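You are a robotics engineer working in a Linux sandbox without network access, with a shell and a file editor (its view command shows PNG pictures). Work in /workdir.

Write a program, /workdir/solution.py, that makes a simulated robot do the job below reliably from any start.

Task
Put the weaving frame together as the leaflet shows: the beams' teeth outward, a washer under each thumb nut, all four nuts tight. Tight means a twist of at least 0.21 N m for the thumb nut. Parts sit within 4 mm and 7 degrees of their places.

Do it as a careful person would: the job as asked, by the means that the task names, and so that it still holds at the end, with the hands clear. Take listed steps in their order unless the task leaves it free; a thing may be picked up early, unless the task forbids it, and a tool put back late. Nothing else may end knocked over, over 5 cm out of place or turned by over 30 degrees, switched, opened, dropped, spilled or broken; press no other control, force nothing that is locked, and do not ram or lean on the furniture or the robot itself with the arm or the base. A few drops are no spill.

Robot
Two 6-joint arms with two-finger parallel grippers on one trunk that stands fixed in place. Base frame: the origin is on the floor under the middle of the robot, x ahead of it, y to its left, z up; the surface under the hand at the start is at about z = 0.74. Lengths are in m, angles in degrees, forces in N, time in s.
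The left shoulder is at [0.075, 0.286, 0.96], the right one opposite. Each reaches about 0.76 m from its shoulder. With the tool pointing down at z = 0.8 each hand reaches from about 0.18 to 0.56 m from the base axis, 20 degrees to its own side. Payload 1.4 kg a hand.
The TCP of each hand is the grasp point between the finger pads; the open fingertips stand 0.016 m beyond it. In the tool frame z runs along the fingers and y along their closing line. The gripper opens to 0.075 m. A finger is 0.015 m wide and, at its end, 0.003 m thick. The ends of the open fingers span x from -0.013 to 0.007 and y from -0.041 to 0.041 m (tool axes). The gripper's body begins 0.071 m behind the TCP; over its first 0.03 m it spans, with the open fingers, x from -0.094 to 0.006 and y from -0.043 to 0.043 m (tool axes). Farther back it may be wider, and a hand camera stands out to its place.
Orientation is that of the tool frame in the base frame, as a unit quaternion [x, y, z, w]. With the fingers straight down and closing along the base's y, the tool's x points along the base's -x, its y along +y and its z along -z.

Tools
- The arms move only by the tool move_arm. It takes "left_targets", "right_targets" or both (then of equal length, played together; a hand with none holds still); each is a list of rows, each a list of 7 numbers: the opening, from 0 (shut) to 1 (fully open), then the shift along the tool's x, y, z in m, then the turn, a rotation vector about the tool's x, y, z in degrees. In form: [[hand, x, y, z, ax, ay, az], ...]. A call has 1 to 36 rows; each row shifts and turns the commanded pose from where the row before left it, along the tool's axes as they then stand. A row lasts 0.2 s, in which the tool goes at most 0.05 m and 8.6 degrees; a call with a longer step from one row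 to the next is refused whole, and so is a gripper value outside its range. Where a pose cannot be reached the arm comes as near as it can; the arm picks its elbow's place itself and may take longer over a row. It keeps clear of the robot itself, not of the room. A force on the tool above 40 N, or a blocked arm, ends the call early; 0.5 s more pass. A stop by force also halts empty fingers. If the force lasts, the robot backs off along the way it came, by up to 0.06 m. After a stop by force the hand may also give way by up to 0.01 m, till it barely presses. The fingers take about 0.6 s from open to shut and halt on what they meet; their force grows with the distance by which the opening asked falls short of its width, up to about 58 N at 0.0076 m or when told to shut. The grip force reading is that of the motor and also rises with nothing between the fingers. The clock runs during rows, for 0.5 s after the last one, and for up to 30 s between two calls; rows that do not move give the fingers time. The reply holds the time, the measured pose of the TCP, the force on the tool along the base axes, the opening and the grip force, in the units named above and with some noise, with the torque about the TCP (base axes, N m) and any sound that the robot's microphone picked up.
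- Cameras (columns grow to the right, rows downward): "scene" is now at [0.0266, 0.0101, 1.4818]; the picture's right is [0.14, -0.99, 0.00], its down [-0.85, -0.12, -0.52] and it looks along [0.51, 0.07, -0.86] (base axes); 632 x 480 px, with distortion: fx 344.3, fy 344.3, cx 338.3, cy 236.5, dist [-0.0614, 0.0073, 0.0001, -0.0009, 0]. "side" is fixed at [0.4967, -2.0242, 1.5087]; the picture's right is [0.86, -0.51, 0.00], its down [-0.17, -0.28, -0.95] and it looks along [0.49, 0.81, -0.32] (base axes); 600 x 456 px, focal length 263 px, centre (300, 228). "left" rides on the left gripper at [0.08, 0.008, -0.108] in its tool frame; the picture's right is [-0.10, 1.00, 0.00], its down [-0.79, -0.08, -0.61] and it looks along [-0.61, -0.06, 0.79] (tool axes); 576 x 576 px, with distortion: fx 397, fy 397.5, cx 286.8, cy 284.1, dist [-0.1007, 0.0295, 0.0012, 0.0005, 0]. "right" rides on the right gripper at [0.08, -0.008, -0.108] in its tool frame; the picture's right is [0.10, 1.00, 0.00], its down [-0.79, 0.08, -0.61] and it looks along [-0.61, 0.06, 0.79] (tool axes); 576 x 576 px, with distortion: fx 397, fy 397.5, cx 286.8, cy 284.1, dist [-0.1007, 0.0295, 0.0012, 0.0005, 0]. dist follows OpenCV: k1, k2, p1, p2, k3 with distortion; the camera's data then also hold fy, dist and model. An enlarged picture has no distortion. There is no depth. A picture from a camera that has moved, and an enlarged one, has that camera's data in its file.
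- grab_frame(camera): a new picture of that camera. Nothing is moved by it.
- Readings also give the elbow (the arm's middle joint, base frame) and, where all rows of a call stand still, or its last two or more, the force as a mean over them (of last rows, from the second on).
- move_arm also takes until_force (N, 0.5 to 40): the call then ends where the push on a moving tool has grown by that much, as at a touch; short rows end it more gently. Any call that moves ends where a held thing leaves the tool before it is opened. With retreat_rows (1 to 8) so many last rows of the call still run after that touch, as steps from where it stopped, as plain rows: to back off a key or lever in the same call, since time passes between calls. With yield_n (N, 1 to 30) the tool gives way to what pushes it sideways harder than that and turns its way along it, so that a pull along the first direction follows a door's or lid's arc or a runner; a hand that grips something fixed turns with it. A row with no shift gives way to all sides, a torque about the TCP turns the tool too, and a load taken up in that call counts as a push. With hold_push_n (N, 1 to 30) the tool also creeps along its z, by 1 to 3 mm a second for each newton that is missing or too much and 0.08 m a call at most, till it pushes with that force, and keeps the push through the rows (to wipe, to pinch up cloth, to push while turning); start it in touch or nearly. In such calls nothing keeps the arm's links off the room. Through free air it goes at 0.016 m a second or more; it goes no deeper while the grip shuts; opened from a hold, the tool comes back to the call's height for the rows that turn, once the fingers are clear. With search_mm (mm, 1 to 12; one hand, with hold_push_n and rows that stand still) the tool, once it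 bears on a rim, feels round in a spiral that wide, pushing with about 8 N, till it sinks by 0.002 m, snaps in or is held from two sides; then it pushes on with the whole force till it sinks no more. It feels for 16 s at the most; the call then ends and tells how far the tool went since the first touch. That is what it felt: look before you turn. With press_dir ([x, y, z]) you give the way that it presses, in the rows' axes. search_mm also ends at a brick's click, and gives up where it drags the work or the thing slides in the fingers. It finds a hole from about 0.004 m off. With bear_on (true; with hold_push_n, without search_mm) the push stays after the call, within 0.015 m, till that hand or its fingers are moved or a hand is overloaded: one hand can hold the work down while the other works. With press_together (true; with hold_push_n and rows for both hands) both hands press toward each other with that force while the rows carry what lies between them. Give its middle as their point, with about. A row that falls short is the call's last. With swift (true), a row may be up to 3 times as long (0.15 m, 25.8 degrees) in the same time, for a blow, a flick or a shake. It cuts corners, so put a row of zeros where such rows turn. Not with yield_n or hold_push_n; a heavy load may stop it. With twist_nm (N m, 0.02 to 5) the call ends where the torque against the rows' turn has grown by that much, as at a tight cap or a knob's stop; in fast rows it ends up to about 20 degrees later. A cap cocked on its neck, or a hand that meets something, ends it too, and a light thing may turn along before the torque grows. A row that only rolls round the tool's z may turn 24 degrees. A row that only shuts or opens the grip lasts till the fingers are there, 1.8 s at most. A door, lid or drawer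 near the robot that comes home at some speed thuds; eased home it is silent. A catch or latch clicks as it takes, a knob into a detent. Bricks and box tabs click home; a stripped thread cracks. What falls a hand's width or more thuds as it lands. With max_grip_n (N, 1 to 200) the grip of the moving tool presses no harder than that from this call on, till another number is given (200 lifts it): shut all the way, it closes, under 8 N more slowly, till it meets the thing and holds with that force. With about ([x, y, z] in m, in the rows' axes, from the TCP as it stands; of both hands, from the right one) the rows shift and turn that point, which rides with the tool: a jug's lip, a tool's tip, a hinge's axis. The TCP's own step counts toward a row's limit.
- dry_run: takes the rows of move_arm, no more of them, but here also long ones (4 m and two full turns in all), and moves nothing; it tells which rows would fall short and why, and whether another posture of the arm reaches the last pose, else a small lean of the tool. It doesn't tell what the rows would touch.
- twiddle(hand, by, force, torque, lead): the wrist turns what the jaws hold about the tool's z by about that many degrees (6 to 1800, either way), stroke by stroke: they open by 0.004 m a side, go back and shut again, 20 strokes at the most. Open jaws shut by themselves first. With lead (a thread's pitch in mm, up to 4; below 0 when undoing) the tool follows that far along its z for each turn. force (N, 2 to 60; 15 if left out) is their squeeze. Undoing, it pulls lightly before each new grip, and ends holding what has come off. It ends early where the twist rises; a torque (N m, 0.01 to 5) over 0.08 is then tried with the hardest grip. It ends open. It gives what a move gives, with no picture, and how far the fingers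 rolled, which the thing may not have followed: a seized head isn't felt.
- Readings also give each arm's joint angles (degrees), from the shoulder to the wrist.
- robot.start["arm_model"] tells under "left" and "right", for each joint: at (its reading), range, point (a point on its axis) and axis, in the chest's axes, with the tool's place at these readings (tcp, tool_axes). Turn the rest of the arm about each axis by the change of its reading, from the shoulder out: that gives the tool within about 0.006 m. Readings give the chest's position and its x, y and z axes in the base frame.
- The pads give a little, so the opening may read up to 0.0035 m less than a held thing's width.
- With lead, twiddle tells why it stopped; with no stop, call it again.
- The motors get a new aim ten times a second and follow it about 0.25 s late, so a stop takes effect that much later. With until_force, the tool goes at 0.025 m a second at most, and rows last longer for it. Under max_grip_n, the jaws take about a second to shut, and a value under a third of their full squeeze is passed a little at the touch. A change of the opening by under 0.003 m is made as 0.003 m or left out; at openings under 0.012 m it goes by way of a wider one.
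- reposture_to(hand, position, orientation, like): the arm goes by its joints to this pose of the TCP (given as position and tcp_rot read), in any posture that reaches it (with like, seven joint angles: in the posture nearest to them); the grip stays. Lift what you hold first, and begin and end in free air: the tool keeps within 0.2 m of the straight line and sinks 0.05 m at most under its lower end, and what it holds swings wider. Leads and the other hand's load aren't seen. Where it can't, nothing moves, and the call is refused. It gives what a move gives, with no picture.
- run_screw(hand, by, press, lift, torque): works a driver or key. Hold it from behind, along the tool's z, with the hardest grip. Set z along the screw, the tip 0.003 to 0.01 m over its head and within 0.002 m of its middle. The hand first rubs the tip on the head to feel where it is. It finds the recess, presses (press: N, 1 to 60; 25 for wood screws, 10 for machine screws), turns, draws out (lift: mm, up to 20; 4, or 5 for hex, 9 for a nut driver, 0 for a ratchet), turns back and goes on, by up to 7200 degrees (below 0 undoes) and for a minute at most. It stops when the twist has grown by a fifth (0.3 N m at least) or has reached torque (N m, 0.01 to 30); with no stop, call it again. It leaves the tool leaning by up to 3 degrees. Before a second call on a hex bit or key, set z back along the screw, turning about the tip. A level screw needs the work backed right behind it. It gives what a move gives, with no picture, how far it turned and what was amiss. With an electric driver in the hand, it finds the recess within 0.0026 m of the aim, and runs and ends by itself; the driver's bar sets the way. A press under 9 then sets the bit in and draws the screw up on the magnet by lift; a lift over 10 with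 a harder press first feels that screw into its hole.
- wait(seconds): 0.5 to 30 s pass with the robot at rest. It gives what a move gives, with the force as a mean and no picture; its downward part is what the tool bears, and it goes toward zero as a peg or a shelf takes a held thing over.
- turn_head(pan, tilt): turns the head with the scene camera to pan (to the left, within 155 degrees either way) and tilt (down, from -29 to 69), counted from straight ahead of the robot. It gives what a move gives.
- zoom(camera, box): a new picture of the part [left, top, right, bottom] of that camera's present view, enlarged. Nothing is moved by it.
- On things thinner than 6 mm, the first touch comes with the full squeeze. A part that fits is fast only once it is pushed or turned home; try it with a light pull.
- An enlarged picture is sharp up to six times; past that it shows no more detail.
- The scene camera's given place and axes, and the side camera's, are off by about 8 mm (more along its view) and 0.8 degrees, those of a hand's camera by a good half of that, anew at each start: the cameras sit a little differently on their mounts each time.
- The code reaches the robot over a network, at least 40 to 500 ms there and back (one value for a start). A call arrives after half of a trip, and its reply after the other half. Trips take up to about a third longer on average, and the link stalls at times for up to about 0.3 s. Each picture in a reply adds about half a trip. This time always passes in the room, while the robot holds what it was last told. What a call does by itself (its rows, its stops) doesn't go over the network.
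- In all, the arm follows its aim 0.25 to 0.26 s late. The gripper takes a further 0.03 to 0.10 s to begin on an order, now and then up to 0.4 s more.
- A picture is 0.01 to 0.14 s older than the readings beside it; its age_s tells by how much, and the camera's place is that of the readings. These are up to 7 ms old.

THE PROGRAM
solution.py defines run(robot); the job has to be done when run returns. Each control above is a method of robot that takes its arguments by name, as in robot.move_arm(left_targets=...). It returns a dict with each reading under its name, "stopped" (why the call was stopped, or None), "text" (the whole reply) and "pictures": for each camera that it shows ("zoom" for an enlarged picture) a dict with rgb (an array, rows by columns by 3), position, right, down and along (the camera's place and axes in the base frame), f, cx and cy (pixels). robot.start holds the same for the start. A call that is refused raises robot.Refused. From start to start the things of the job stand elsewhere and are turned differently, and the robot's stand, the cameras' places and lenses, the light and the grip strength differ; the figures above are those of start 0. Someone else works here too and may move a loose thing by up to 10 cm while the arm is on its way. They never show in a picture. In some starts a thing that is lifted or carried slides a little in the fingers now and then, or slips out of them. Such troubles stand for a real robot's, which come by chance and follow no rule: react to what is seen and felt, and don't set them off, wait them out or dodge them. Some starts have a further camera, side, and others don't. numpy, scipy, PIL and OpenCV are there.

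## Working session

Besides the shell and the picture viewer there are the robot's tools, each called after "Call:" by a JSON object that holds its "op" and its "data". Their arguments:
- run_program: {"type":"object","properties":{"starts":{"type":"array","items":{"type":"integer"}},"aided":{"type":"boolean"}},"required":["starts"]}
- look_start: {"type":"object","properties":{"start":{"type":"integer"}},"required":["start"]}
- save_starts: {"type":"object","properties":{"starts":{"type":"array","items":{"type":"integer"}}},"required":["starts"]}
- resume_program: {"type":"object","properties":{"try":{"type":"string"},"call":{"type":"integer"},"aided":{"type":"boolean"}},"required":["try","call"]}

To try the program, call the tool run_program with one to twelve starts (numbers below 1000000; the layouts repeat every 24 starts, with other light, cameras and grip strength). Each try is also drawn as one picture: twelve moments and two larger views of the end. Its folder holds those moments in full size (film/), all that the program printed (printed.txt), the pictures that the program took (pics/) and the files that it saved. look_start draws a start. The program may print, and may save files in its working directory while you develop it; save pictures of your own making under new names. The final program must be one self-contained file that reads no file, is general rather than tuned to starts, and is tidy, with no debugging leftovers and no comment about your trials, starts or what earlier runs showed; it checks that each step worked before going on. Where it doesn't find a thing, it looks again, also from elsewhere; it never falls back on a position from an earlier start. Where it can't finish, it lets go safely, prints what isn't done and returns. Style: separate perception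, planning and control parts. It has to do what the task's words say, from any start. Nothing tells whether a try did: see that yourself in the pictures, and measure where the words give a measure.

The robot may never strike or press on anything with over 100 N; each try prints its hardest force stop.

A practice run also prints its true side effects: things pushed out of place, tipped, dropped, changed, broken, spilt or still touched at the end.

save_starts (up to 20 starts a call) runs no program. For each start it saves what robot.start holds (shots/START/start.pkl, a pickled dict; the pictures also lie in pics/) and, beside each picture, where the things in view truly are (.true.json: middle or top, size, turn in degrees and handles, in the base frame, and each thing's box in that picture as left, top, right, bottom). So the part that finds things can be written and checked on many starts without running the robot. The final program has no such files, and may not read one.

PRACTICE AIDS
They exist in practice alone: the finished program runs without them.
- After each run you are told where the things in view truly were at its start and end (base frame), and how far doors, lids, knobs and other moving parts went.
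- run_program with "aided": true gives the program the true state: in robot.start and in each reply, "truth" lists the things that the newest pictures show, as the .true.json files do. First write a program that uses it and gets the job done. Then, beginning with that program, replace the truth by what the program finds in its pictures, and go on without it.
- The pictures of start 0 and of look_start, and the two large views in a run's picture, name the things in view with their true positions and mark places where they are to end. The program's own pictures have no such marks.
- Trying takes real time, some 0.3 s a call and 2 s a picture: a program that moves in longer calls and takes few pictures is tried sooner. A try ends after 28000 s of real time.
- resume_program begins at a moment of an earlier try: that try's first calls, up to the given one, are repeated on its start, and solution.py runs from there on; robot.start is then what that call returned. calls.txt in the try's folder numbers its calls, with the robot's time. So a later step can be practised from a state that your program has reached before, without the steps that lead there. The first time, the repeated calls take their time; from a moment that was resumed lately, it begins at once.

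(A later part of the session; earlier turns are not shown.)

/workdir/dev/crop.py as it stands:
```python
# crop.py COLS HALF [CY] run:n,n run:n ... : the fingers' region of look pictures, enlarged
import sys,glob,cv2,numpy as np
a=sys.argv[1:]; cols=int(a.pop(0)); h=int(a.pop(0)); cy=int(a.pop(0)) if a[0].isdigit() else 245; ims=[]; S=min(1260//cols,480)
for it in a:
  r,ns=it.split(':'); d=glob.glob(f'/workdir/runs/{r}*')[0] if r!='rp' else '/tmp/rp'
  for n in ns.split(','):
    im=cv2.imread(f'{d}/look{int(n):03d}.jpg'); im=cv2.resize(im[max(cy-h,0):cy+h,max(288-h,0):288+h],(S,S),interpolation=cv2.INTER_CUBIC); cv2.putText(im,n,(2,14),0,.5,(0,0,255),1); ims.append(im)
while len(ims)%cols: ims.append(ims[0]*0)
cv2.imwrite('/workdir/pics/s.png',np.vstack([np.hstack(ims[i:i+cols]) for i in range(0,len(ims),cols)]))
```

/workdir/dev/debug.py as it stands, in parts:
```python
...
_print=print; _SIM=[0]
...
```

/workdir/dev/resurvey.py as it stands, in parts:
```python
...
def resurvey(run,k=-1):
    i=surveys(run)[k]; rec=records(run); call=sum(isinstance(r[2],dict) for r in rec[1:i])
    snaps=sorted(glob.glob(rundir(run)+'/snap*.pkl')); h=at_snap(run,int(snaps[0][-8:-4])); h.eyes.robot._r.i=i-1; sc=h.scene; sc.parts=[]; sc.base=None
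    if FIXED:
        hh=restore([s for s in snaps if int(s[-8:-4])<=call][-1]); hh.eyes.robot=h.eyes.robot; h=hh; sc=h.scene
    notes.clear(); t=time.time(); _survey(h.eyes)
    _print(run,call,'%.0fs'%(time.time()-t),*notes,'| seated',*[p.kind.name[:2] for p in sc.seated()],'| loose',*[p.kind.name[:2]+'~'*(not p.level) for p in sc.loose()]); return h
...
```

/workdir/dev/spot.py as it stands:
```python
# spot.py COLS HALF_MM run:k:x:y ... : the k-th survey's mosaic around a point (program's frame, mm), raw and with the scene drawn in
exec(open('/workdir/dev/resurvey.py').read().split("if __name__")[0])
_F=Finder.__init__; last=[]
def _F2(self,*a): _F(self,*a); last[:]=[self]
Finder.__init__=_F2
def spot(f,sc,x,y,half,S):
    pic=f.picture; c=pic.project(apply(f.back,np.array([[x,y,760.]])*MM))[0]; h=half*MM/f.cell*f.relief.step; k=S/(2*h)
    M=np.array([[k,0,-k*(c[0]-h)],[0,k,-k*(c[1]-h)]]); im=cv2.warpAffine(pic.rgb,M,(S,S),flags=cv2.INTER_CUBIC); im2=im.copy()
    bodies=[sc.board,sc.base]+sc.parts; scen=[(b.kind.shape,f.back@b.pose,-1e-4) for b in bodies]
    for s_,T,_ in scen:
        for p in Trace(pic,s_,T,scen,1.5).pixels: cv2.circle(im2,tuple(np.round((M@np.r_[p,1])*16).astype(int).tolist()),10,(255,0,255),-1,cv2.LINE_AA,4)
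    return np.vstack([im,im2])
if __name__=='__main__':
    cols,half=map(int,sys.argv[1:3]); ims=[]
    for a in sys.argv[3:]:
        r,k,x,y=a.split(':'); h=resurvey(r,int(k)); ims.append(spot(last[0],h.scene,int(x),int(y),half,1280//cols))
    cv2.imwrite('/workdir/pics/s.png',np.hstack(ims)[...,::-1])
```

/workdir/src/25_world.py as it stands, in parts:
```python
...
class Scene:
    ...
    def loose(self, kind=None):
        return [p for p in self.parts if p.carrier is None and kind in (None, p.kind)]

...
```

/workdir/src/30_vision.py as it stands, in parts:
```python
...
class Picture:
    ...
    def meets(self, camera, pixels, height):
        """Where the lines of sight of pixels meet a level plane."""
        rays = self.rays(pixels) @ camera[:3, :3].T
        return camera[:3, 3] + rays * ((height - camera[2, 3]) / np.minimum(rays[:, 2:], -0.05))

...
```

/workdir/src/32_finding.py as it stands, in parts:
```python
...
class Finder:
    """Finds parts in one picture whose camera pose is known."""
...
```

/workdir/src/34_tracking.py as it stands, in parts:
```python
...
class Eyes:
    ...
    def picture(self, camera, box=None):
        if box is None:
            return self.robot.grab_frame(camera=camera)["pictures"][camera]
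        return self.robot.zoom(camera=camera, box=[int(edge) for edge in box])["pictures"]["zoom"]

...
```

Call:
{"op": "run_program", "data": {"starts": [40,41,44,47,64,65,68,71]}}

```text
start 40: the program ran to its end; ended at 1752 s after 807 calls; force stops 0; side effects: none; picture: runs/038_start40/film.png
truly, at the start (base frame, m): toothed warp beam middle [0.51, 0.22, 0.767], turned -90.0 degrees; heddle block middle [0.514, -0.449, 0.755], turned 91.0 degrees; toothed warp beam middle [0.51, 0.29, 0.767], turned -90.0 degrees; heddle block middle [0.569, -0.241, 0.763], turned 78.0 degrees; weaving comb middle [0.62, -0.34, 0.789], turned -90.0 degrees; thick washer middle [0.545, -0.18, 0.759], turned -90.0 degrees; thick washer middle [0.547, -0.231, 0.76], turned -93.0 degrees; thick washer middle [0.545, -0.29, 0.759], turned -90.0 degrees; thick washer middle [0.545, -0.345, 0.759], turned -90.0 degrees; thumb nut middle [0.377, -0.21, 0.756], turned 11.0 degrees; thumb nut middle [0.41, -0.397, 0.756], turned -167.0 degrees; thumb nut middle [0.377, -0.345, 0.756], turned 166.0 degrees; thumb nut middle [0.403, -0.266, 0.756], turned -137.0 degrees; frame base middle [0.52, 0.02, 0.776], turned -90.0 degrees; weaving frame board middle [0.51, 0.02, 0.754], turned -90.0 degrees
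truly, at the end (base frame, m): toothed warp beam middle [0.523, -0.095, 0.777], turned -90.0 degrees; heddle block middle [0.447, -0.01, 0.78], turned -90.0 degrees; toothed warp beam middle [0.522, 0.135, 0.777], turned 90.0 degrees; heddle block middle [0.597, -0.01, 0.78], turned -90.0 degrees; grooved heddle bar middle [0.521, -0.01, 0.794], turned -90.0 degrees; weaving comb middle [0.522, 0.06, 0.791], turned -90.0 degrees; thick washer middle [0.598, -0.09, 0.787], turned -129.0 degrees; thick washer middle [0.596, 0.13, 0.787], turned 76.0 degrees; thick washer middle [0.448, -0.091, 0.787], turned -53.0 degrees; thumb nut middle [0.597, 0.13, 0.796], turned 76.0 degrees; thumb nut middle [0.597, -0.09, 0.796], turned 144.0 degrees; thumb nut middle [0.447, 0.13, 0.796], turned -173.0 degrees; thumb nut middle [0.447, -0.09, 0.796], turned -127.0 degrees
Looking again: no washer can be taken to its place.
Looking again: a bar is not where it was.
Looking again: a bar is not where it was.
Looking again: a bar is not where it was.
The weaving frame is put together.

start 41: the program ran to its end; ended at 1572 s after 799 calls; force stops 0; side effects: none; picture: runs/038_start41/film.png
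truly, at the start (base frame, m): toothed warp beam middle [0.51, 0.37, 0.767], turned -90.0 degrees; heddle block middle [0.571, -0.077, 0.767], turned -174.0 degrees; toothed warp beam middle [0.51, 0.44, 0.767], turned -90.0 degrees; heddle block middle [0.399, -0.136, 0.772], turned -116.0 degrees; grooved heddle bar middle [0.504, 0.557, 0.76], turned -47.0 degrees; weaving comb middle [0.62, -0.19, 0.789], turned -90.0 degrees; thick washer middle [0.545, -0.03, 0.759], turned -90.0 degrees; thick washer middle [0.545, -0.085, 0.761], turned -91.0 degrees; thick washer middle [0.545, -0.14, 0.759], turned -90.0 degrees; thick washer middle [0.545, -0.195, 0.759], turned -90.0 degrees; thumb nut middle [0.397, -0.029, 0.756], turned -108.0 degrees; thumb nut middle [0.381, -0.259, 0.751], turned 7.0 degrees; thumb nut middle [0.487, -0.1, 0.756], turned -87.0 degrees; thumb nut middle [0.657, -0.134, 0.756], turned 124.0 degrees; frame base middle [0.52, 0.17, 0.776], turned -90.0 degrees; weaving frame board middle [0.51, 0.17, 0.754], turned -90.0 degrees
truly, at the end (base frame, m): toothed warp beam middle [0.523, 0.059, 0.777], turned -89.0 degrees; heddle block middle [0.447, 0.142, 0.78], turned 92.0 degrees; toothed warp beam middle [0.518, 0.288, 0.777], turned 91.0 degrees; heddle block middle [0.596, 0.145, 0.78], turned -89.0 degrees; grooved heddle bar middle [0.522, 0.143, 0.794], turned -89.0 degrees; weaving comb middle [0.52, 0.214, 0.791], turned -89.0 degrees; thick washer middle [0.443, 0.282, 0.787], turned -111.0 degrees; thick washer middle [0.448, 0.063, 0.787], turned -109.0 degrees; thumb nut middle [0.593, 0.286, 0.796], turned -23.0 degrees; thumb nut middle [0.449, 0.062, 0.796], turned 145.0 degrees; thumb nut middle [0.599, 0.066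, 0.796], turned -62.0 degrees; thumb nut middle [0.443, 0.282, 0.796], turned -176.0 degrees
The weaving frame is put together.

start 44: the program ran to its end; ended at 1700 s after 771 calls; force stops 0; side effects: none; picture: runs/038_start44/film.png
truly, at the start (base frame, m): toothed warp beam middle [0.51, 0.22, 0.767], turned -90.0 degrees; heddle block middle [0.374, -0.181, 0.772], turned 112.0 degrees; toothed warp beam middle [0.51, 0.29, 0.767], turned -90.0 degrees; heddle block middle [0.566, -0.286, 0.764], turned -83.0 degrees; grooved heddle bar middle [0.518, 0.433, 0.76], turned 78.0 degrees; weaving comb middle [0.62, -0.34, 0.789], turned -90.0 degrees; thick washer middle [0.545, -0.18, 0.759], turned -90.0 degrees; thick washer middle [0.545, -0.235, 0.759], turned -90.0 degrees; thick washer middle [0.539, -0.295, 0.759], turned -64.0 degrees; thick washer middle [0.545, -0.345, 0.759], turned -90.0 degrees; thumb nut middle [0.389, -0.232, 0.756], turned -103.0 degrees; thumb nut middle [0.429, -0.155, 0.756], turned -75.0 degrees; thumb nut middle [0.481, -0.283, 0.756], turned -47.0 degrees; thumb nut middle [0.395, -0.294, 0.756], turned 121.0 degrees; frame base middle [0.52, 0.02, 0.776], turned -90.0 degrees; weaving frame board middle [0.51, 0.02, 0.754], turned -90.0 degrees
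truly, at the end (base frame, m): toothed warp beam middle [0.523, -0.097, 0.777], turned -90.0 degrees; heddle block middle [0.598, -0.011, 0.78], turned 90.0 degrees; toothed warp beam middle [0.524, 0.134, 0.777], turned 90.0 degrees; heddle block middle [0.448, -0.011, 0.78], turned 90.0 degrees; grooved heddle bar middle [0.523, -0.011, 0.794], turned 90.0 degrees; weaving comb middle [0.523, 0.059, 0.791], turned -91.0 degrees; thick washer middle [0.598, -0.092, 0.787], turned -20.0 degrees; thick washer middle [0.598, 0.129, 0.787], turned -153.0 degrees; thick washer middle [0.448, -0.091, 0.787], turned 165.0 degrees; thumb nut middle [0.449, 0.13, 0.796], turned -74.0 degrees; thumb nut middle [0.597, -0.092, 0.796], turned -115.0 degrees; thumb nut middle [0.447, -0.09, 0.796], turned -91.0 degrees; thumb nut middle [0.599, 0.128, 0.796], turned 48.0 degrees
The weaving frame is put together.

start 47: the program ran to its end; ended at 1537 s after 760 calls; force stops 0; side effects: none; picture: runs/038_start47/film.png
truly, at the start (base frame, m): toothed warp beam middle [0.51, 0.27, 0.767], turned -90.0 degrees; heddle block middle [0.62, -0.13, 0.776], turned -90.0 degrees; toothed warp beam middle [0.51, 0.34, 0.767], turned -90.0 degrees; heddle block middle [0.586, -0.325, 0.772], turned 115.0 degrees; grooved heddle bar middle [0.483, 0.485, 0.76], turned -72.0 degrees; weaving comb middle [0.62, -0.29, 0.789], turned -90.0 degrees; thick washer middle [0.545, -0.13, 0.759], turned -90.0 degrees; thick washer middle [0.545, -0.185, 0.759], turned -90.0 degrees; thick washer middle [0.545, -0.24, 0.759], turned -90.0 degrees; thick washer middle [0.545, -0.295, 0.759], turned -90.0 degrees; thumb nut middle [0.439, -0.174, 0.756],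 turned -146.0 degrees; thumb nut middle [0.369, -0.134, 0.756], turned 84.0 degrees; thumb nut middle [0.401, -0.259, 0.756], turned 167.0 degrees; thumb nut middle [0.653, -0.338, 0.756], turned -174.0 degrees; frame base middle [0.52, 0.07, 0.776], turned -90.0 degrees; weaving frame board middle [0.51, 0.07, 0.754], turned -90.0 degrees
truly, at the end (base frame, m): toothed warp beam middle [0.525, -0.042, 0.777], turned -90.0 degrees; heddle block middle [0.448, 0.042, 0.78], turned -90.0 degrees; toothed warp beam middle [0.522, 0.186, 0.777], turned 90.0 degrees; heddle block middle [0.598, 0.043, 0.78], turned 90.0 degrees; grooved heddle bar middle [0.524, 0.043, 0.794], turned -89.0 degrees; weaving comb middle [0.523, 0.112, 0.791], turned -90.0 degrees; thumb nut middle [0.599, -0.037, 0.796], turned 141.0 degrees; thumb nut middle [0.597, 0.183, 0.796], turned 86.0 degrees; thumb nut middle [0.449, -0.039, 0.796], turned -8.0 degrees; thumb nut middle [0.447, 0.181, 0.796], turned -97.0 degrees
Looking again: the washer cannot be set down as it is held.
Looking again: the block cannot be set down as it is held.
Looking again: the block has gone from under the hand.
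The weaving frame is put together.

start 64: the program ran to its end; ended at 1517 s after 767 calls; force stops 0; side effects: none; picture: runs/038_start64/film.png
truly, at the start (base frame, m): toothed warp beam middle [0.51, 0.22, 0.767], turned -90.0 degrees; heddle block middle [0.514, -0.449, 0.755], turned 91.0 degrees; toothed warp beam middle [0.51, 0.29, 0.767], turned -90.0 degrees; heddle block middle [0.569, -0.241, 0.763], turned 78.0 degrees; grooved heddle bar middle [0.495, 0.425, 0.76], turned -97.0 degrees; weaving comb middle [0.62, -0.34, 0.789], turned -90.0 degrees; thick washer middle [0.545, -0.18, 0.759], turned -90.0 degrees; thick washer middle [0.547, -0.231, 0.76], turned -93.0 degrees; thick washer middle [0.545, -0.29, 0.759], turned -90.0 degrees; thick washer middle [0.545, -0.345, 0.759], turned -90.0 degrees; thumb nut middle [0.377, -0.21, 0.756], turned 11.0 degrees; thumb nut middle [0.41, -0.397, 0.756], turned -167.0 degrees; thumb nut middle [0.377, -0.345, 0.756], turned 166.0 degrees; thumb nut middle [0.403, -0.266, 0.756], turned -137.0 degrees; frame base middle [0.52, 0.02, 0.776], turned -90.0 degrees; weaving frame board middle [0.51, 0.02, 0.754], turned -90.0 degrees
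truly, at the end (base frame, m): toothed warp beam middle [0.521, -0.095, 0.777], turned -90.0 degrees; heddle block middle [0.447, -0.009, 0.78], turned -90.0 degrees; toothed warp beam middle [0.521, 0.135, 0.777], turned 90.0 degrees; heddle block middle [0.597, -0.009, 0.78], turned -91.0 degrees; grooved heddle bar middle [0.521, -0.009, 0.794], turned -90.0 degrees; weaving comb middle [0.522, 0.061, 0.791], turned -90.0 degrees; thick washer middle [0.596, -0.089, 0.787], turned -127.0 degrees; thick washer middle [0.596, 0.13, 0.787], turned -38.0 degrees; thick washer middle [0.446, -0.09, 0.787], turned 0.0 degrees; thumb nut middle [0.597, 0.13, 0.796], turned 69.0 degrees; thumb nut middle [0.596, -0.09, 0.796], turned 140.0 degrees; thumb nut middle [0.447, 0.131, 0.796], turned 145.0 degrees; thumb nut middle [0.446, -0.089, 0.796], turned 33.0 degrees
The weaving frame is put together.

start 65: the program ran to its end; ended at 1600 s after 842 calls; force stops 0; side effects: none; picture: runs/038_start65/film.png
truly, at the start (base frame, m): toothed warp beam middle [0.51, 0.37, 0.767], turned -90.0 degrees; heddle block middle [0.571, -0.077, 0.767], turned -174.0 degrees; toothed warp beam middle [0.51, 0.44, 0.767], turned -90.0 degrees; heddle block middle [0.399, -0.136, 0.772], turned -116.0 degrees; grooved heddle bar middle [0.504, 0.557, 0.76], turned -47.0 degrees; weaving comb middle [0.62, -0.19, 0.789], turned -90.0 degrees; thick washer middle [0.545, -0.03, 0.759], turned -90.0 degrees; thick washer middle [0.545, -0.085, 0.761], turned -91.0 degrees; thick washer middle [0.545, -0.14, 0.759], turned -90.0 degrees; thick washer middle [0.545, -0.195, 0.759], turned -90.0 degrees; thumb nut middle [0.397, -0.029, 0.756],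 turned -108.0 degrees; thumb nut middle [0.381, -0.259, 0.751], turned 7.0 degrees; thumb nut middle [0.487, -0.1, 0.756], turned -87.0 degrees; thumb nut middle [0.657, -0.134, 0.756], turned 124.0 degrees; frame base middle [0.52, 0.17, 0.776], turned -90.0 degrees; weaving frame board middle [0.51, 0.17, 0.754], turned -90.0 degrees
truly, at the end (base frame, m): toothed warp beam middle [0.527, 0.059, 0.777], turned -89.0 degrees; heddle block middle [0.449, 0.141, 0.78], turned 91.0 degrees; toothed warp beam middle [0.521, 0.288, 0.777], turned 91.0 degrees; heddle block middle [0.599, 0.145, 0.78], turned -89.0 degrees; grooved heddle bar middle [0.524, 0.142, 0.794], turned -89.0 degrees; weaving comb middle [0.522, 0.213, 0.791], turned -89.0 degrees; thick washer middle [0.446, 0.282, 0.787], turned -120.0 degrees; thumb nut middle [0.596, 0.284, 0.796], turned -4.0 degrees; thumb nut middle [0.451, 0.061, 0.796], turned 140.0 degrees; thumb nut middle [0.601, 0.065, 0.796], turned -72.0 degrees; thumb nut middle [0.446, 0.281, 0.796], turned 138.0 degrees
Looking again: the nut is not in the fingers as it was.
The weaving frame is put together.

start 68: the program ran to its end; ended at 1547 s after 745 calls; force stops 0; side effects: none; picture: runs/038_start68/film.png
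truly, at the start (base frame, m): toothed warp beam middle [0.51, 0.22, 0.767], turned -90.0 degrees; heddle block middle [0.374, -0.181, 0.772], turned 112.0 degrees; toothed warp beam middle [0.51, 0.29, 0.767], turned -90.0 degrees; heddle block middle [0.566, -0.286, 0.764], turned -83.0 degrees; grooved heddle bar middle [0.518, 0.433, 0.76], turned 78.0 degrees; weaving comb middle [0.62, -0.34, 0.789], turned -90.0 degrees; thick washer middle [0.545, -0.18, 0.759], turned -90.0 degrees; thick washer middle [0.545, -0.235, 0.759], turned -90.0 degrees; thick washer middle [0.539, -0.295, 0.759], turned -64.0 degrees; thick washer middle [0.545, -0.345, 0.759], turned -90.0 degrees; thumb nut middle [0.389, -0.232, 0.756], turned -103.0 degrees; thumb nut middle [0.429, -0.155, 0.756], turned -75.0 degrees; thumb nut middle [0.481, -0.283, 0.756], turned -47.0 degrees; thumb nut middle [0.395, -0.294, 0.756], turned 121.0 degrees; frame base middle [0.52, 0.02, 0.776], turned -90.0 degrees; weaving frame board middle [0.51, 0.02, 0.754], turned -90.0 degrees
truly, at the end (base frame, m): toothed warp beam middle [0.517, -0.095, 0.777], turned -90.0 degrees; heddle block middle [0.593, -0.01, 0.78], turned 90.0 degrees; toothed warp beam middle [0.52, 0.135, 0.777], turned 89.0 degrees; heddle block middle [0.443, -0.009, 0.78], turned -91.0 degrees; grooved heddle bar middle [0.519, -0.009, 0.794], turned 90.0 degrees; weaving comb middle [0.519, 0.061, 0.791], turned -91.0 degrees; thick washer middle [0.443, -0.089, 0.787], turned 135.0 degrees; thick washer middle [0.594, 0.13, 0.787], turned 52.0 degrees; thick washer middle [0.593, -0.091, 0.787], turned -23.0 degrees; thumb nut middle [0.442, -0.089, 0.796], turned 44.0 degrees; thumb nut middle [0.594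, 0.13, 0.796], turned -28.0 degrees; thumb nut middle [0.592, -0.09, 0.796], turned -104.0 degrees; thumb nut middle [0.444, 0.131, 0.796], turned -169.0 degrees
The weaving frame is put together.

start 71: the program ran to its end; ended at 1340 s after 753 calls; force stops 0; side effects: none; picture: runs/038_start71/film.png
truly, at the start (base frame, m): toothed warp beam middle [0.51, 0.27, 0.767], turned -90.0 degrees; heddle block middle [0.62, -0.13, 0.776], turned -90.0 degrees; toothed warp beam middle [0.51, 0.34, 0.767], turned -90.0 degrees; heddle block middle [0.586, -0.325, 0.772], turned 115.0 degrees; grooved heddle bar middle [0.483, 0.485, 0.76], turned -72.0 degrees; weaving comb middle [0.62, -0.29, 0.789], turned -90.0 degrees; thick washer middle [0.545, -0.13, 0.759], turned -90.0 degrees; thick washer middle [0.545, -0.185, 0.759], turned -90.0 degrees; thick washer middle [0.545, -0.24, 0.759], turned -90.0 degrees; thick washer middle [0.545, -0.295, 0.759], turned -90.0 degrees; thumb nut middle [0.439, -0.174, 0.756], turned -146.0 degrees; thumb nut middle [0.369, -0.134, 0.756], turned 84.0 degrees; thumb nut middle [0.401, -0.259, 0.756], turned 167.0 degrees; thumb nut middle [0.653, -0.338, 0.756], turned -174.0 degrees; frame base middle [0.52, 0.07, 0.776], turned -90.0 degrees; weaving frame board middle [0.51, 0.07, 0.754], turned -90.0 degrees
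truly, at the end (base frame, m): toothed warp beam middle [0.523, -0.042, 0.777], turned -90.0 degrees; heddle block middle [0.447, 0.041, 0.78], turned -90.0 degrees; toothed warp beam middle [0.521, 0.187, 0.777], turned 90.0 degrees; heddle block middle [0.597, 0.043, 0.78], turned 91.0 degrees; grooved heddle bar middle [0.521, 0.042, 0.794], turned -89.0 degrees; weaving comb middle [0.522, 0.112, 0.791], turned -90.0 degrees; thumb nut middle [0.598, -0.037, 0.796], turned -123.0 degrees; thumb nut middle [0.596, 0.183, 0.796], turned 97.0 degrees; thumb nut middle [0.448, -0.038, 0.796], turned -117.0 degrees; thumb nut middle [0.446, 0.182, 0.796], turned -106.0 degrees
The weaving frame is put together.
```

```bash
cd /workdir; W=230 dev/L 038_start40 | grep -v SCREW | cut -c1-230
```

```text
== 038_start40
[13] SURVEY 25s base [521.9 20.1] beam [514 220 767]; beam [515 290 767]; comb [617 -341 789]; block [510 -448 755]; block~ [567 -244 763]; bar [501 426 760]; nut [376 -208 756]; nut [407 -395 756]; nut [375 -343 756]; nut [402 -2
[34] MOVE left beam from [514.3 220.2 767.] cost 7.4 lean 42 w 0.0357 to 0 t=128
[60] MOVE left beam from [515.2 290.4 767.] cost 14.9 lean 0 w 0.0357 to (([384.6, 133.1, 749.]), 89, 0) t=217
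[81] MOVE left beam from [389.2 132.7 757.] cost 0.5 lean 10 w 0.0357 to 1 t=273
[113] MOVE right washer from [544.7 -180.2 758.9] cost 3.1 lean 35 w 0.022 to 1 t=364
[138] MOVE right washer from [543.1 -290.1 758.8] cost 11.9 lean 0 w 0.022 to (([388. , -3.5, 751.]), -1, 0) t=446
[157] MOVE left washer from [387.9 -3.7 751.] cost 3.8 lean 28 w 0.022 to 0 t=515
[182] MOVE right washer from [542.2 -345.2 758.8] cost 0.5 lean 10 w 0.022 to 3 t=622
[211] SETBACK Looking again: no washer can be taken to its place. fill<work sim 408 real 731
[221] SURVEY 15s base [521.9 20.1] comb [617 -340 789]; block [510 -448 755]; block~ [567 -244 763]; bar [501 426 760]; nut [376 -208 756]; nut [402 -264 756]; nut [407 -395 756]; nut [375 -343 756] seated 5
[221] MOVE right block from [567.4 -243.6 763.2] cost 5.5 lean 34 w 0.03 to (([451., -308., 749.]), 89, 0) t=764
[223] True FOUND AGAIN 1/1 False 0s
[251] SURVEY 15s base [521.9 20.1] comb [617 -340 789]; block [510 -448 755]; block [450 -309 772]; bar [267 234 751]; nut [376 -208 756]; nut [401 -264 756]; nut [407 -395 756]; nut [375 -343 756]; washer [545 -231 759] seated 5
[251] MOVE right washer from [545.1 -230.6 758.8] cost 3.1 lean 35 w 0.022 to 2 t=858
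[277] MOVE right nut from [406.8 -395.1 756.] cost 3.1 lean 35 w 0.029 to 1 t=968
[302] MOVE left nut from [376. -207.7 756.] cost 3.1 lean 35 w 0.029 to 0 t=1051
[336] MOVE right nut from [401.4 -263.9 756.] cost 0.0 lean 0 w 0.029 to 3 t=1257
[360] MOVE right nut from [374.2 -342.2 756.1] cost 3.1 lean 35 w 0.029 to 2 t=1338
[606] MOVE right block from [449.6 -307.9 771.9] cost 6.3 lean 45 w 0.03 to 0 t=4233
[634] MOVE right block from [509.9 -447.9 755.] cost 15.2 lean 12 w 0.02 to (([417.2, -170.6, 764.]), -151, 90) t=4312
[654] MOVE right block from [405.7 -150.2 764.] cost 7.4 lean 35 w 0.02 to 1 t=4367
[678] MOVE left bar from [266.9 233.5 750.7] cost 2.2 lean 20 w 0.022 to 0 t=4466
[682] False FOUND AGAIN 0/0 True 7s
[682] SETBACK Looking again: a bar is not where it was. come_over<take<carry<fill<work sim 1438 real 4489
[692] SURVEY 11s base [523.3 20.2] comb [617 -340 789]; bar~ [265 220 754] seated 12
[692] MOVE left bar from [265.1 219.8 753.6] cost 2.8 lean 31 w 0.022 to 0 t=4515
[694] False FOUND AGAIN 0/0 False 13s
[694] SETBACK Looking again: a bar is not where it was. come_over<take<carry<fill<work sim 1470 real 4538
[703] SURVEY 16s base [523.3 20.2] comb [617 -340 789]; bar [266 221 751] seated 12
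[703] MOVE right bar from [266.1 220.8 750.7] cost 2.7 lean 28 w 0.022 to 0 t=4572
[706] False FOUND AGAIN 0/0 True 10s
[706] SETBACK Looking again: a bar is not where it was. come_over<take<carry<fill<work sim 1518 real 4599
[717] SURVEY 18s base [523.3 20.2] comb [617 -340 789]; bar [501 426 760] seated 12
[738] MOVE left bar from [497.7 427.3 759.6] cost 2.5 lean 21 w 0.022 to 0 t=4707
[741] MOVE left bar from [502.8 428.8 759.6] cost 2.5 lean 21 w 0.022 to 0 t=4722
[767] MOVE right comb from [617.1 -340.5 789.] cost 7.0 lean 42 w 0.0074 to 0 t=4783
[807] SURVEY 8s base [523.3 20.3] seated 14
[807] PRINT The weaving frame is put together. sim 1749 real 4903
```

View /workdir/runs/038_start40/film.png

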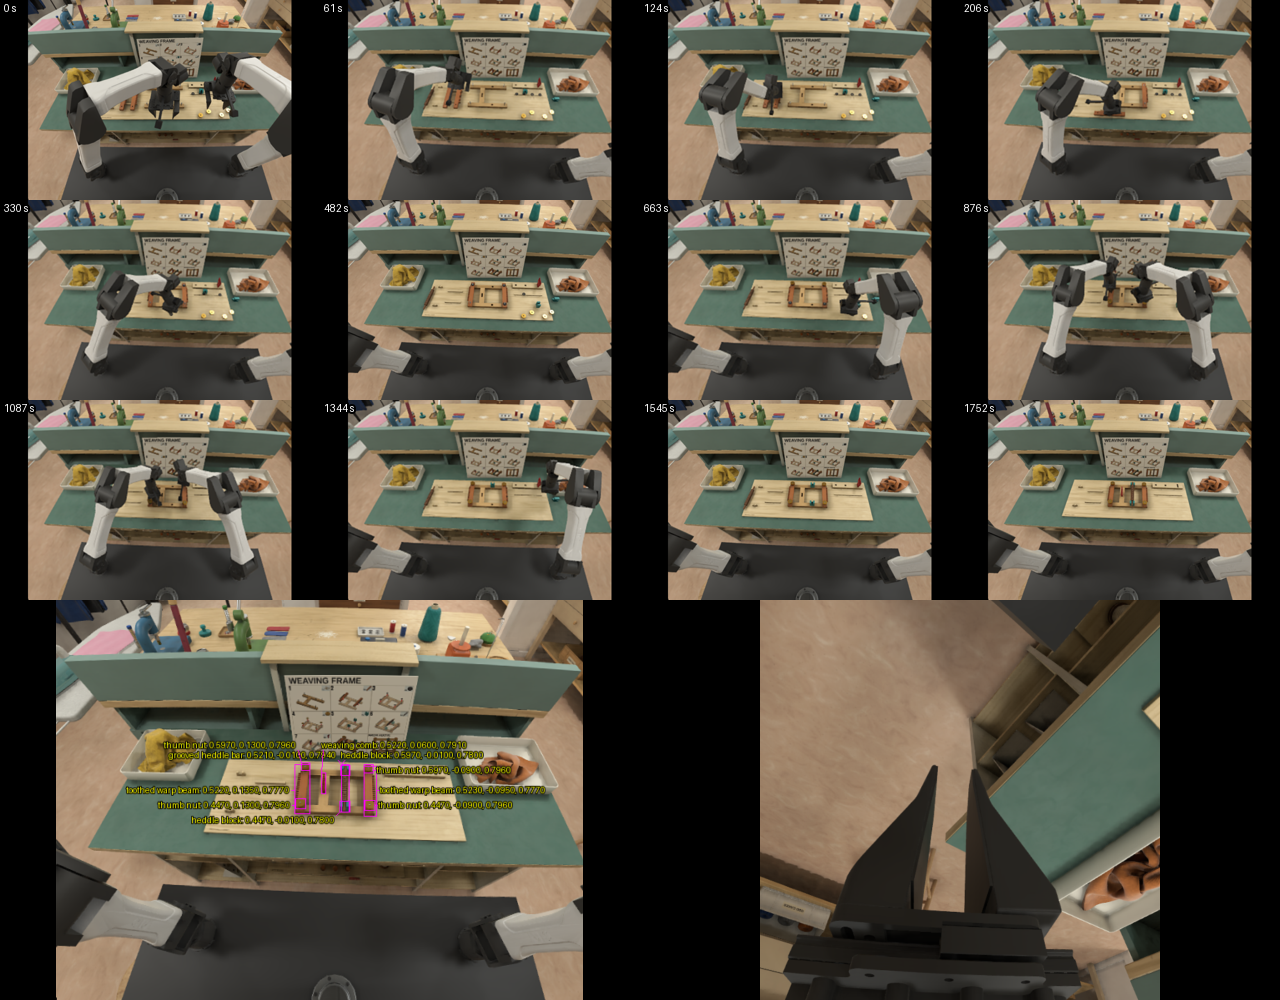

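```bash
cd /workdir; export OMP_NUM_THREADS=1; cat dev/t16.py; cat dev/resurvey.py; ls runs/038_start40/snap* | tr '\n' ' ' | sed 's/runs\/038_start40\///g'
```

```text
# t16.py KIND RUN...: the candidates of the first survey
exec(open('/workdir/dev/t14.py').read().split("if __name__")[0])
S=Finder.search; K=globals()[sys.argv[1]]
def search(self,kind,seed,likeness,any_tilt):
    r=S(self,kind,seed,likeness,any_tilt)
    if kind is K: _print(' ',any_tilt,np.round(self.picture.meets(self.camera,seed,.76)[0,:2]*1000),*[f"{m:.2f}{'~'*(not b.level)}{np.round(b.middle*1000).astype(int)}{angle_between(b.pose[:3,2],EZ):.0f}" for m,b in sorted(r,key=lambda x:-x[0])[:3]])
    return r
Finder.search=search
for run in sys.argv[2:]: _print(run); first(run)
# resurvey.py RUN[:k] ... : redoes a run's surveys (the k-th, default last) from scratch with the present code
exec(open('/workdir/dev/replay.py').read())
def surveys(run):
    rec=records(run); return [i for i in range(len(rec)-1) if rec[i][0]=='grab_frame' and rec[i][1]['camera']=='scene' and rec[i+1][0]=='zoom']
J=Finder.judge; notes=[]
def judge(self,kind,pose,level,leeway):
    m,b=J(self,kind,pose,level,leeway)
    if leeway==1.5 and m>.3: notes.append(f'{kind.name[:2]}{m:.2f}')
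    return m,b
Finder.judge=judge
def resurvey(run,k=-1):
    i=surveys(run)[k]; rec=records(run); call=sum(isinstance(r[2],dict) for r in rec[1:i])
    snaps=sorted(glob.glob(rundir(run)+'/snap*.pkl')); h=at_snap(run,int(snaps[0][-8:-4])); h.eyes.robot._r.i=i-1; sc=h.scene; sc.parts=[]; sc.base=None
    if FIXED:
        hh=restore([s for s in snaps if int(s[-8:-4])<=call][-1]); hh.eyes.robot=h.eyes.robot; h=hh; sc=h.scene
    notes.clear(); t=time.time(); _survey(h.eyes)
    _print(run,call,'%.0fs'%(time.time()-t),*notes,'| seated',*[p.kind.name[:2] for p in sc.seated()],'| loose',*[p.kind.name[:2]+'~'*(not p.level) for p in sc.loose()]); return h
FIXED='-f' in sys.argv
if __name__=='__main__':
  for a in sys.argv[1:]:
    if a!='-f': r,_,k=a.partition(':'); resurvey(r,int(k or -1))
snap0034.pkl snap0060.pkl snap0081.pkl snap0113.pkl snap0138.pkl snap0157.pkl snap0182.pkl snap0221.pkl snap0251.pkl snap0277.pkl snap0302.pkl snap0336.pkl snap0360.pkl snap0385.pkl snap0435.pkl snap0502.pkl snap0567.pkl snap0606.pkl snap0634.pkl snap0654.pkl snap0678.pkl snap0692.pkl snap0703.pkl snap0738.pkl snap0741.pkl snap0767.pkl 
```

```bash
cd /workdir; export OMP_NUM_THREADS=1; cat > dev/t19.py <<'E'
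# t19.py KIND RUN:k... : candidates in the k-th survey of a run, from the state before it
import sys; sys.argv.append('-f')
exec(open('/workdir/dev/resurvey.py').read().split("if __name__")[0])
S=Finder.search; K=globals()[sys.argv[1]]
def search(self,kind,seed,likeness,any_tilt):
    r=S(self,kind,seed,likeness,any_tilt)
    if kind is K: _print(' ',any_tilt,np.round(self.picture.meets(self.camera,seed,.76)[0,:2]*1000),*[f"{m:.2f}{'~'*(not b.level)}{np.round(b.middle*1000).astype(int)}" for m,b in sorted(r,key=lambda x:-x[0])[:3]])
    return r
Finder.search=search
for a in sys.argv[2:-1]:
    r,_,k=a.partition(':'); h=resurvey(r,int(k or -1)); _print([np.round(p.middle*1000) for p in h.scene.loose(K)])
E
python3 dev/t19.py BAR 038_start40:1 038_start40:2 038_start40:3 038_start40:5; python3 dev/spot.py 2 130 038_start40:2:501:426 038_start40:2:267:234
```

```text
  False [498. 425.] 0.87[501 426 760] 0.85[501 426 760]
038_start40 214 8s co0.93 co0.94 bl1.30 bl0.85 ba0.80 nu1.64 nu1.45 nu1.42 nu1.51 wa0.94 wa0.66 | seated be be wa wa wa | loose co bl bl~ ba nu nu nu nu wa~
[array([501., 426., 760.])]
  False [498. 425.] 0.85[501 426 760] 0.84[501 426 760]
  False [775. -40.] 0.33[749   5 751] 0.32[749   5 751]
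  False [ 778. -151.] 0.25[710 -80 751] 0.25[ 717 -142  751] 0.18~[ 712 -140  757]
  False [262. 385.] 0.34[275 333 751] 0.23[234 432 751]
  False [266. 231.] 0.87[267 234 751] 0.81[266 197 751]
038_start40 244 7s co0.95 co0.95 bl1.29 ba0.77 nu1.65 nu1.52 nu1.45 nu1.41 | seated be be wa wa wa | loose co bl bl ba nu nu nu nu wa
[array([267., 234., 751.])]
  False [497. 425.] 0.79[501 426 760] 0.76[501 426 760]
  False [774. -38.] 0.29[779  -6 751] 0.24[778  12 751]
  False [ 777. -151.] 0.24[ 716 -139  751] 0.24[709 -80 751]
  False [262. 382.] 0.35[277 402 751] 0.35[277 402 751] 0.24~[275 400 754]
  False [265. 232.] 0.90~[265 220 754] 0.88[266 220 751] 0.87[266 221 751]
038_start40 685 7s bl1.30 bl1.30 co0.94 co0.96 ba0.81 | seated be be wa wa wa bl bl nu nu nu nu wa | loose co ba~
[array([265., 220., 754.])]
  False [497. 425.] 0.83[501 426 760] 0.80[501 426 760]
  False [774. -40.] 0.32[749   5 751] 0.27[704  90 751]
  False [ 777. -149.] 0.24[709 -77 751] 0.19~[ 713 -138  754] 0.18[ 716 -138  751]
  False [262. 388.] 0.32[233 433 751] 0.30[276 402 751]
  False [265. 228.] 0.83[266 218 751] 0.81[266 217 751]
  True [497. 425.] 0.83[501 426 760] 0.82[501 426 760]
  True [774. -40.] 0.25~[717   4 783] 0.14~[711   4 787]
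038_start40 710 14s bl1.33 bl1.33 co0.92 co0.93 ba0.80 | seated be be wa wa wa bl bl nu nu nu nu wa | loose co ba
[array([501., 426., 760.])]
038_start40 244 8s be0.75 be0.86 co0.95 wa0.99 wa0.92 wa0.93 | seated be be wa wa wa | loose co bl bl ba nu nu nu nu wa
038_start40 244 7s be0.75 be0.86 co0.95 wa0.99 wa0.92 wa0.93 | seated be be wa wa wa | loose co bl bl ba nu nu nu nu wa
```

View /workdir/pics/s.png

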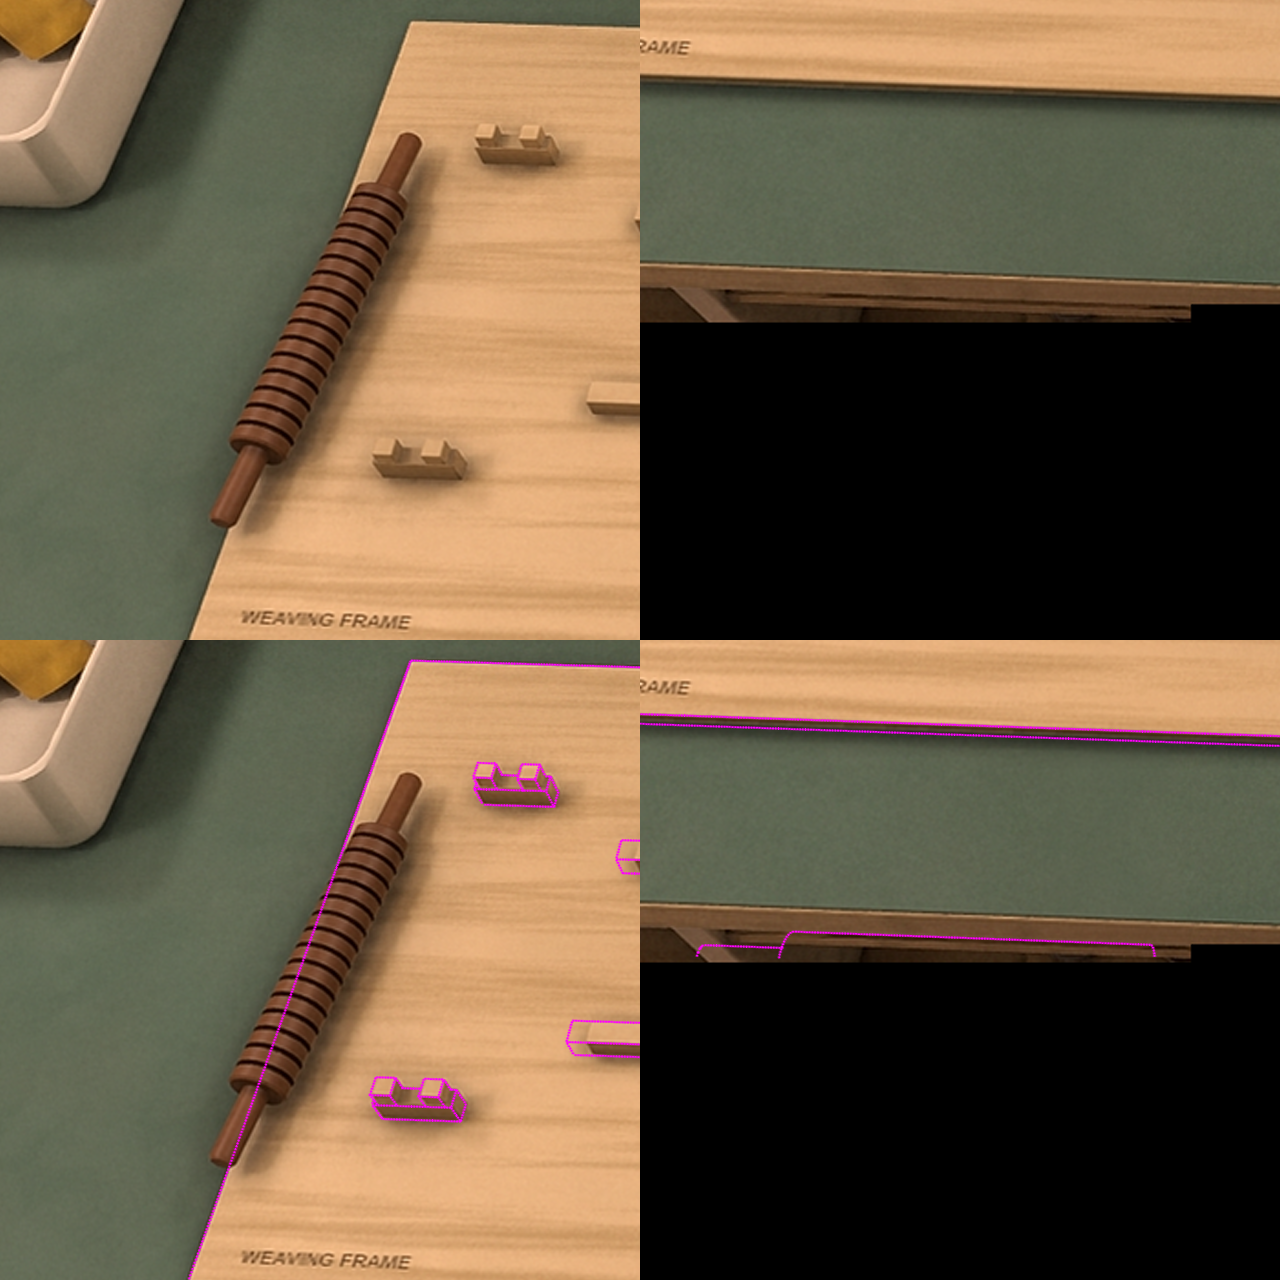

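```bash
cd /workdir; export OMP_NUM_THREADS=1; W=150 dev/L 036_start18 "." | awk -F'[][]' '($2>=583 && $2<=612)'; W=150 dev/L 038_start40 "." | awk -F'[][]' '($2>=717 && $2<=750)';  W=170 dev/L 038_start47 "MOVE|SLIDE|SETB|FOUND|SOUND|SURV" | tail -22
```

```text
[583] r179 0.62/696 b0.9/515 t 0.3/0.1 m 0.98 d 0.3/0.5
[583] MOVE left bar from [358.1 517.1 750.7] cost 1.8 lean 10 w 0.022 to 0 t=3027
[587] l180 0.40/342 b0.0/0 t 2.2/0.2 m 0.4 d 0.0/0.0
[587] False FOUND AGAIN 0/0 True 13s
[587] SETBACK Looking again: a bar is not where it was. come_over<take<carry<fill<work sim 1092 real 3054
[599] SURVEY 28s base [405.2 74.9] comb [508 -284 789]; bar [359 518 751] seated 12
[599] MOVE left bar from [358.8 518. 750.7] cost 0.6 lean 1 w 0.022 to 0 t=3096
[601] l181 0.37/289 b0.0/0 t 1.2/0.1 m 0.44 d 0.0/0.0
[601] True FOUND AGAIN 0/0 True 12s
[603] l182 0.39/245 b0.0/0 t 0.1/0.1 m 0.46 d 0.5/0.0
[606] l183 0.33/197 b0.0/0 t 0.7/0.0 m 0.51 d 2.7/0.1
[610] l184 0.33/196 b0.0/0 t 0.2/0.1 m 0.43 d 0.0/0.0
[717] SURVEY 18s base [523.3 20.2] comb [617 -340 789]; bar [501 426 760] seated 12
[727] l210 0.53/659 b0.7/392 t 10.4/4.4 
[727] l211 0.50/1106 b0.7/940 t 2.0/0.5 
[727] l212 0.51/627 b0.8/274 t 1.3/0.2 
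[727] l213 0.55/441 b0.7/224 t 0.7/0.2 
[727] l214 0.51/957 b0.8/780 t 0.9/0.2 
[738] r215 0.48/902 b0.7/595 t 7.5/4.4 
[738] r216 0.48/1307 b0.7/996 t 4.1/0.7 
[738] r217 0.53/839 b0.8/319 t 2.6/0.3 
[738] r218 0.53/451 b0.7/276 t 0.6/0.2 
[738] r219 0.51/1097 b0.7/804 t 0.9/0.2 
[738] MOVE left bar from [497.7 427.3 759.6] cost 2.5 lean 21 w 0.022 to 0 t=4707
[741] l220 0.45/303 b0.0/0 t 0.9/0.3 m 0.81 d 5.3/0.2
[741] MOVE left bar from [502.8 428.8 759.6] cost 2.5 lean 21 w 0.022 to 0 t=4722
[743] l221 0.43/303 b0.0/0 t 0.2/0.1 m 0.86 d 0.1/0.1
[745] l222 0.42/294 b0.0/0 t 0.5/0.0 m 0.8 d 1.2/0.1
[747] l223 0.41/268 b0.0/0 t 1.0/0.0 m 0.74 d 1.3/0.1
[750] l224 0.40/150 b0.0/0 t 1.1/0.1 m 0.87 d 1.7/0.5
[222] SURVEY 32s base [525.7 69.9] comb [626 -289 789]; block [626 -130 776]; block [592 -324 772]; bar [488 485 760]; nut [375 -134 756]; nut [659 -337 756]; nut [445 -1
[222] MOVE left washer from [389.3 -68.7 754.5] cost 0.1 lean 0 w 0.022 to 2 t=797
[225] True FOUND AGAIN 4/0 True 0s
[245] MOVE left nut from [374.8 -134.4 756.] cost 2.0 lean 28 w 0.029 to 0 t=924
[265] MOVE right nut from [445.3 -174.1 756.1] cost 4.3 lean 35 w 0.029 to 1 t=997
[287] MOVE right nut from [407.1 -259.2 756.1] cost 0.0 lean 0 w 0.029 to 3 t=1078
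[309] MOVE right comb from [625.9 -289.2 789.] cost 6.5 lean 28 w 0.0074 to (([398.5, -284. , 749.]), 90, 0) t=1158
[328] MOVE right nut from [659.3 -337.5 756.] cost 7.8 lean 42 w 0.029 to 2 t=1217
[588] MOVE right block from [592.2 -325.1 772.1] cost 10.4 lean 55 w 0.03 to 0 t=4389
[591] True FOUND AGAIN 0/1 True 6s
[600] SETBACK Looking again: the block cannot be set down as it is held. hover<seat<carry<fill<work sim 1259 real 4427
[615] SURVEY 23s base [528.3 71.4] comb [399 -284 786]; block [626 -130 776]; block [426 -112 761]; bar [488 485 760] seated 10
[615] MOVE right block from [426.2 -112.3 761.] cost 8.0 lean 34 w 0.03 to 0 t=4480
[619] SETBACK Looking again: the block has gone from under the hand. take<carry<fill<work sim 1308 real 4501
[630] SURVEY 21s base [528.3 71.5] comb [399 -284 786]; block [626 -130 776]; block [426 -112 761]; bar [488 485 760] seated 10
[630] MOVE right block from [426.1 -112.4 761.] cost 10.0 lean 34 w 0.03 to 0 t=4530
[632] True FOUND AGAIN 2/1 True 0s
[652] MOVE right block from [625.9 -129.6 776.] cost 3.6 lean 35 w 0.03 to 1 t=4615
[674] MOVE left bar from [488.2 484.6 759.7] cost 2.0 lean 28 w 0.022 to 0 t=4666
[702] MOVE right comb from [398.9 -283.8 786.] cost 7.0 lean 0 w 0.051000000000000004 to (([389.5, -41. , 749.]), 150, 0) t=4735
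[721] MOVE left comb from [389.9 -41.7 786.] cost 0.4 lean 12 w 0.051000000000000004 to 0 t=4779
[759] SURVEY 9s base [528.1 71.5] seated 14
```

```bash
cd /workdir; export OMP_NUM_THREADS=1; W=150 dev/L 038_start47 "." | awk -F'[][]' '($2>=588 && $2<=640)' | grep -v SURV; python3 dev/crop.py 4 288 288 036_start18:180,181,183 038_start47:$(grep -oE "^\[(591|600|617|619)\] +r[0-9]+" runs/038_start47/log.txt | sed -E 's/.*r//' | tr '\n' ',' | sed 's/,$//')
```

```text
[588] MOVE right block from [592.2 -325.1 772.1] cost 10.4 lean 55 w 0.03 to 0 t=4389
[591] r175 0.47/534 b0.0/0 t 1.3/0.3 m 0.55 d 1.0/0.4
[591] True FOUND AGAIN 0/1 True 6s
[593] r176 0.50/621 b0.6/10 t 1.0/0.1 m 0.78 d 0.7/0.6
[595] r177 0.34/661 b0.7/24 t 0.9/0.1 m 0.68 d 0.5/0.3
[597] r178 0.35/670 b0.8/26 t 0.3/0.1 m 0.66 d 0.2/0.0
[600] r179 0.50/522 b0.7/28 t 0.8/0.1 m 0.75 d 0.6/0.9
[600] SETBACK Looking again: the block cannot be set down as it is held. hover<seat<carry<fill<work sim 1259 real 4427
[615] MOVE right block from [426.2 -112.3 761.] cost 8.0 lean 34 w 0.03 to 0 t=4480
[617] r180 0.48/593 b0.6/368 t 0.8/0.2 m 0.62 d 1.3/0.3
[619] r181 0.44/569 b0.5/332 t 0.6/0.1 m 0.44 d 0.0/0.0
[619] SETBACK Looking again: the block has gone from under the hand. take<carry<fill<work sim 1308 real 4501
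[630] MOVE right block from [426.1 -112.4 761.] cost 10.0 lean 34 w 0.03 to 0 t=4530
[632] r182 0.49/590 b0.6/358 t 0.9/0.2 m 0.59 d 1.5/0.1
[632] True FOUND AGAIN 2/1 True 0s
[634] r183 0.49/558 b0.5/324 t 0.2/0.1 m 0.82 d 0.1/0.1
[636] r184 0.47/515 b0.5/282 t 0.2/0.1 m 0.75 d 0.1/0.1
[639] r185 0.49/456 b0.5/334 t 0.6/0.1 m 0.82 d 0.6/0.6
```

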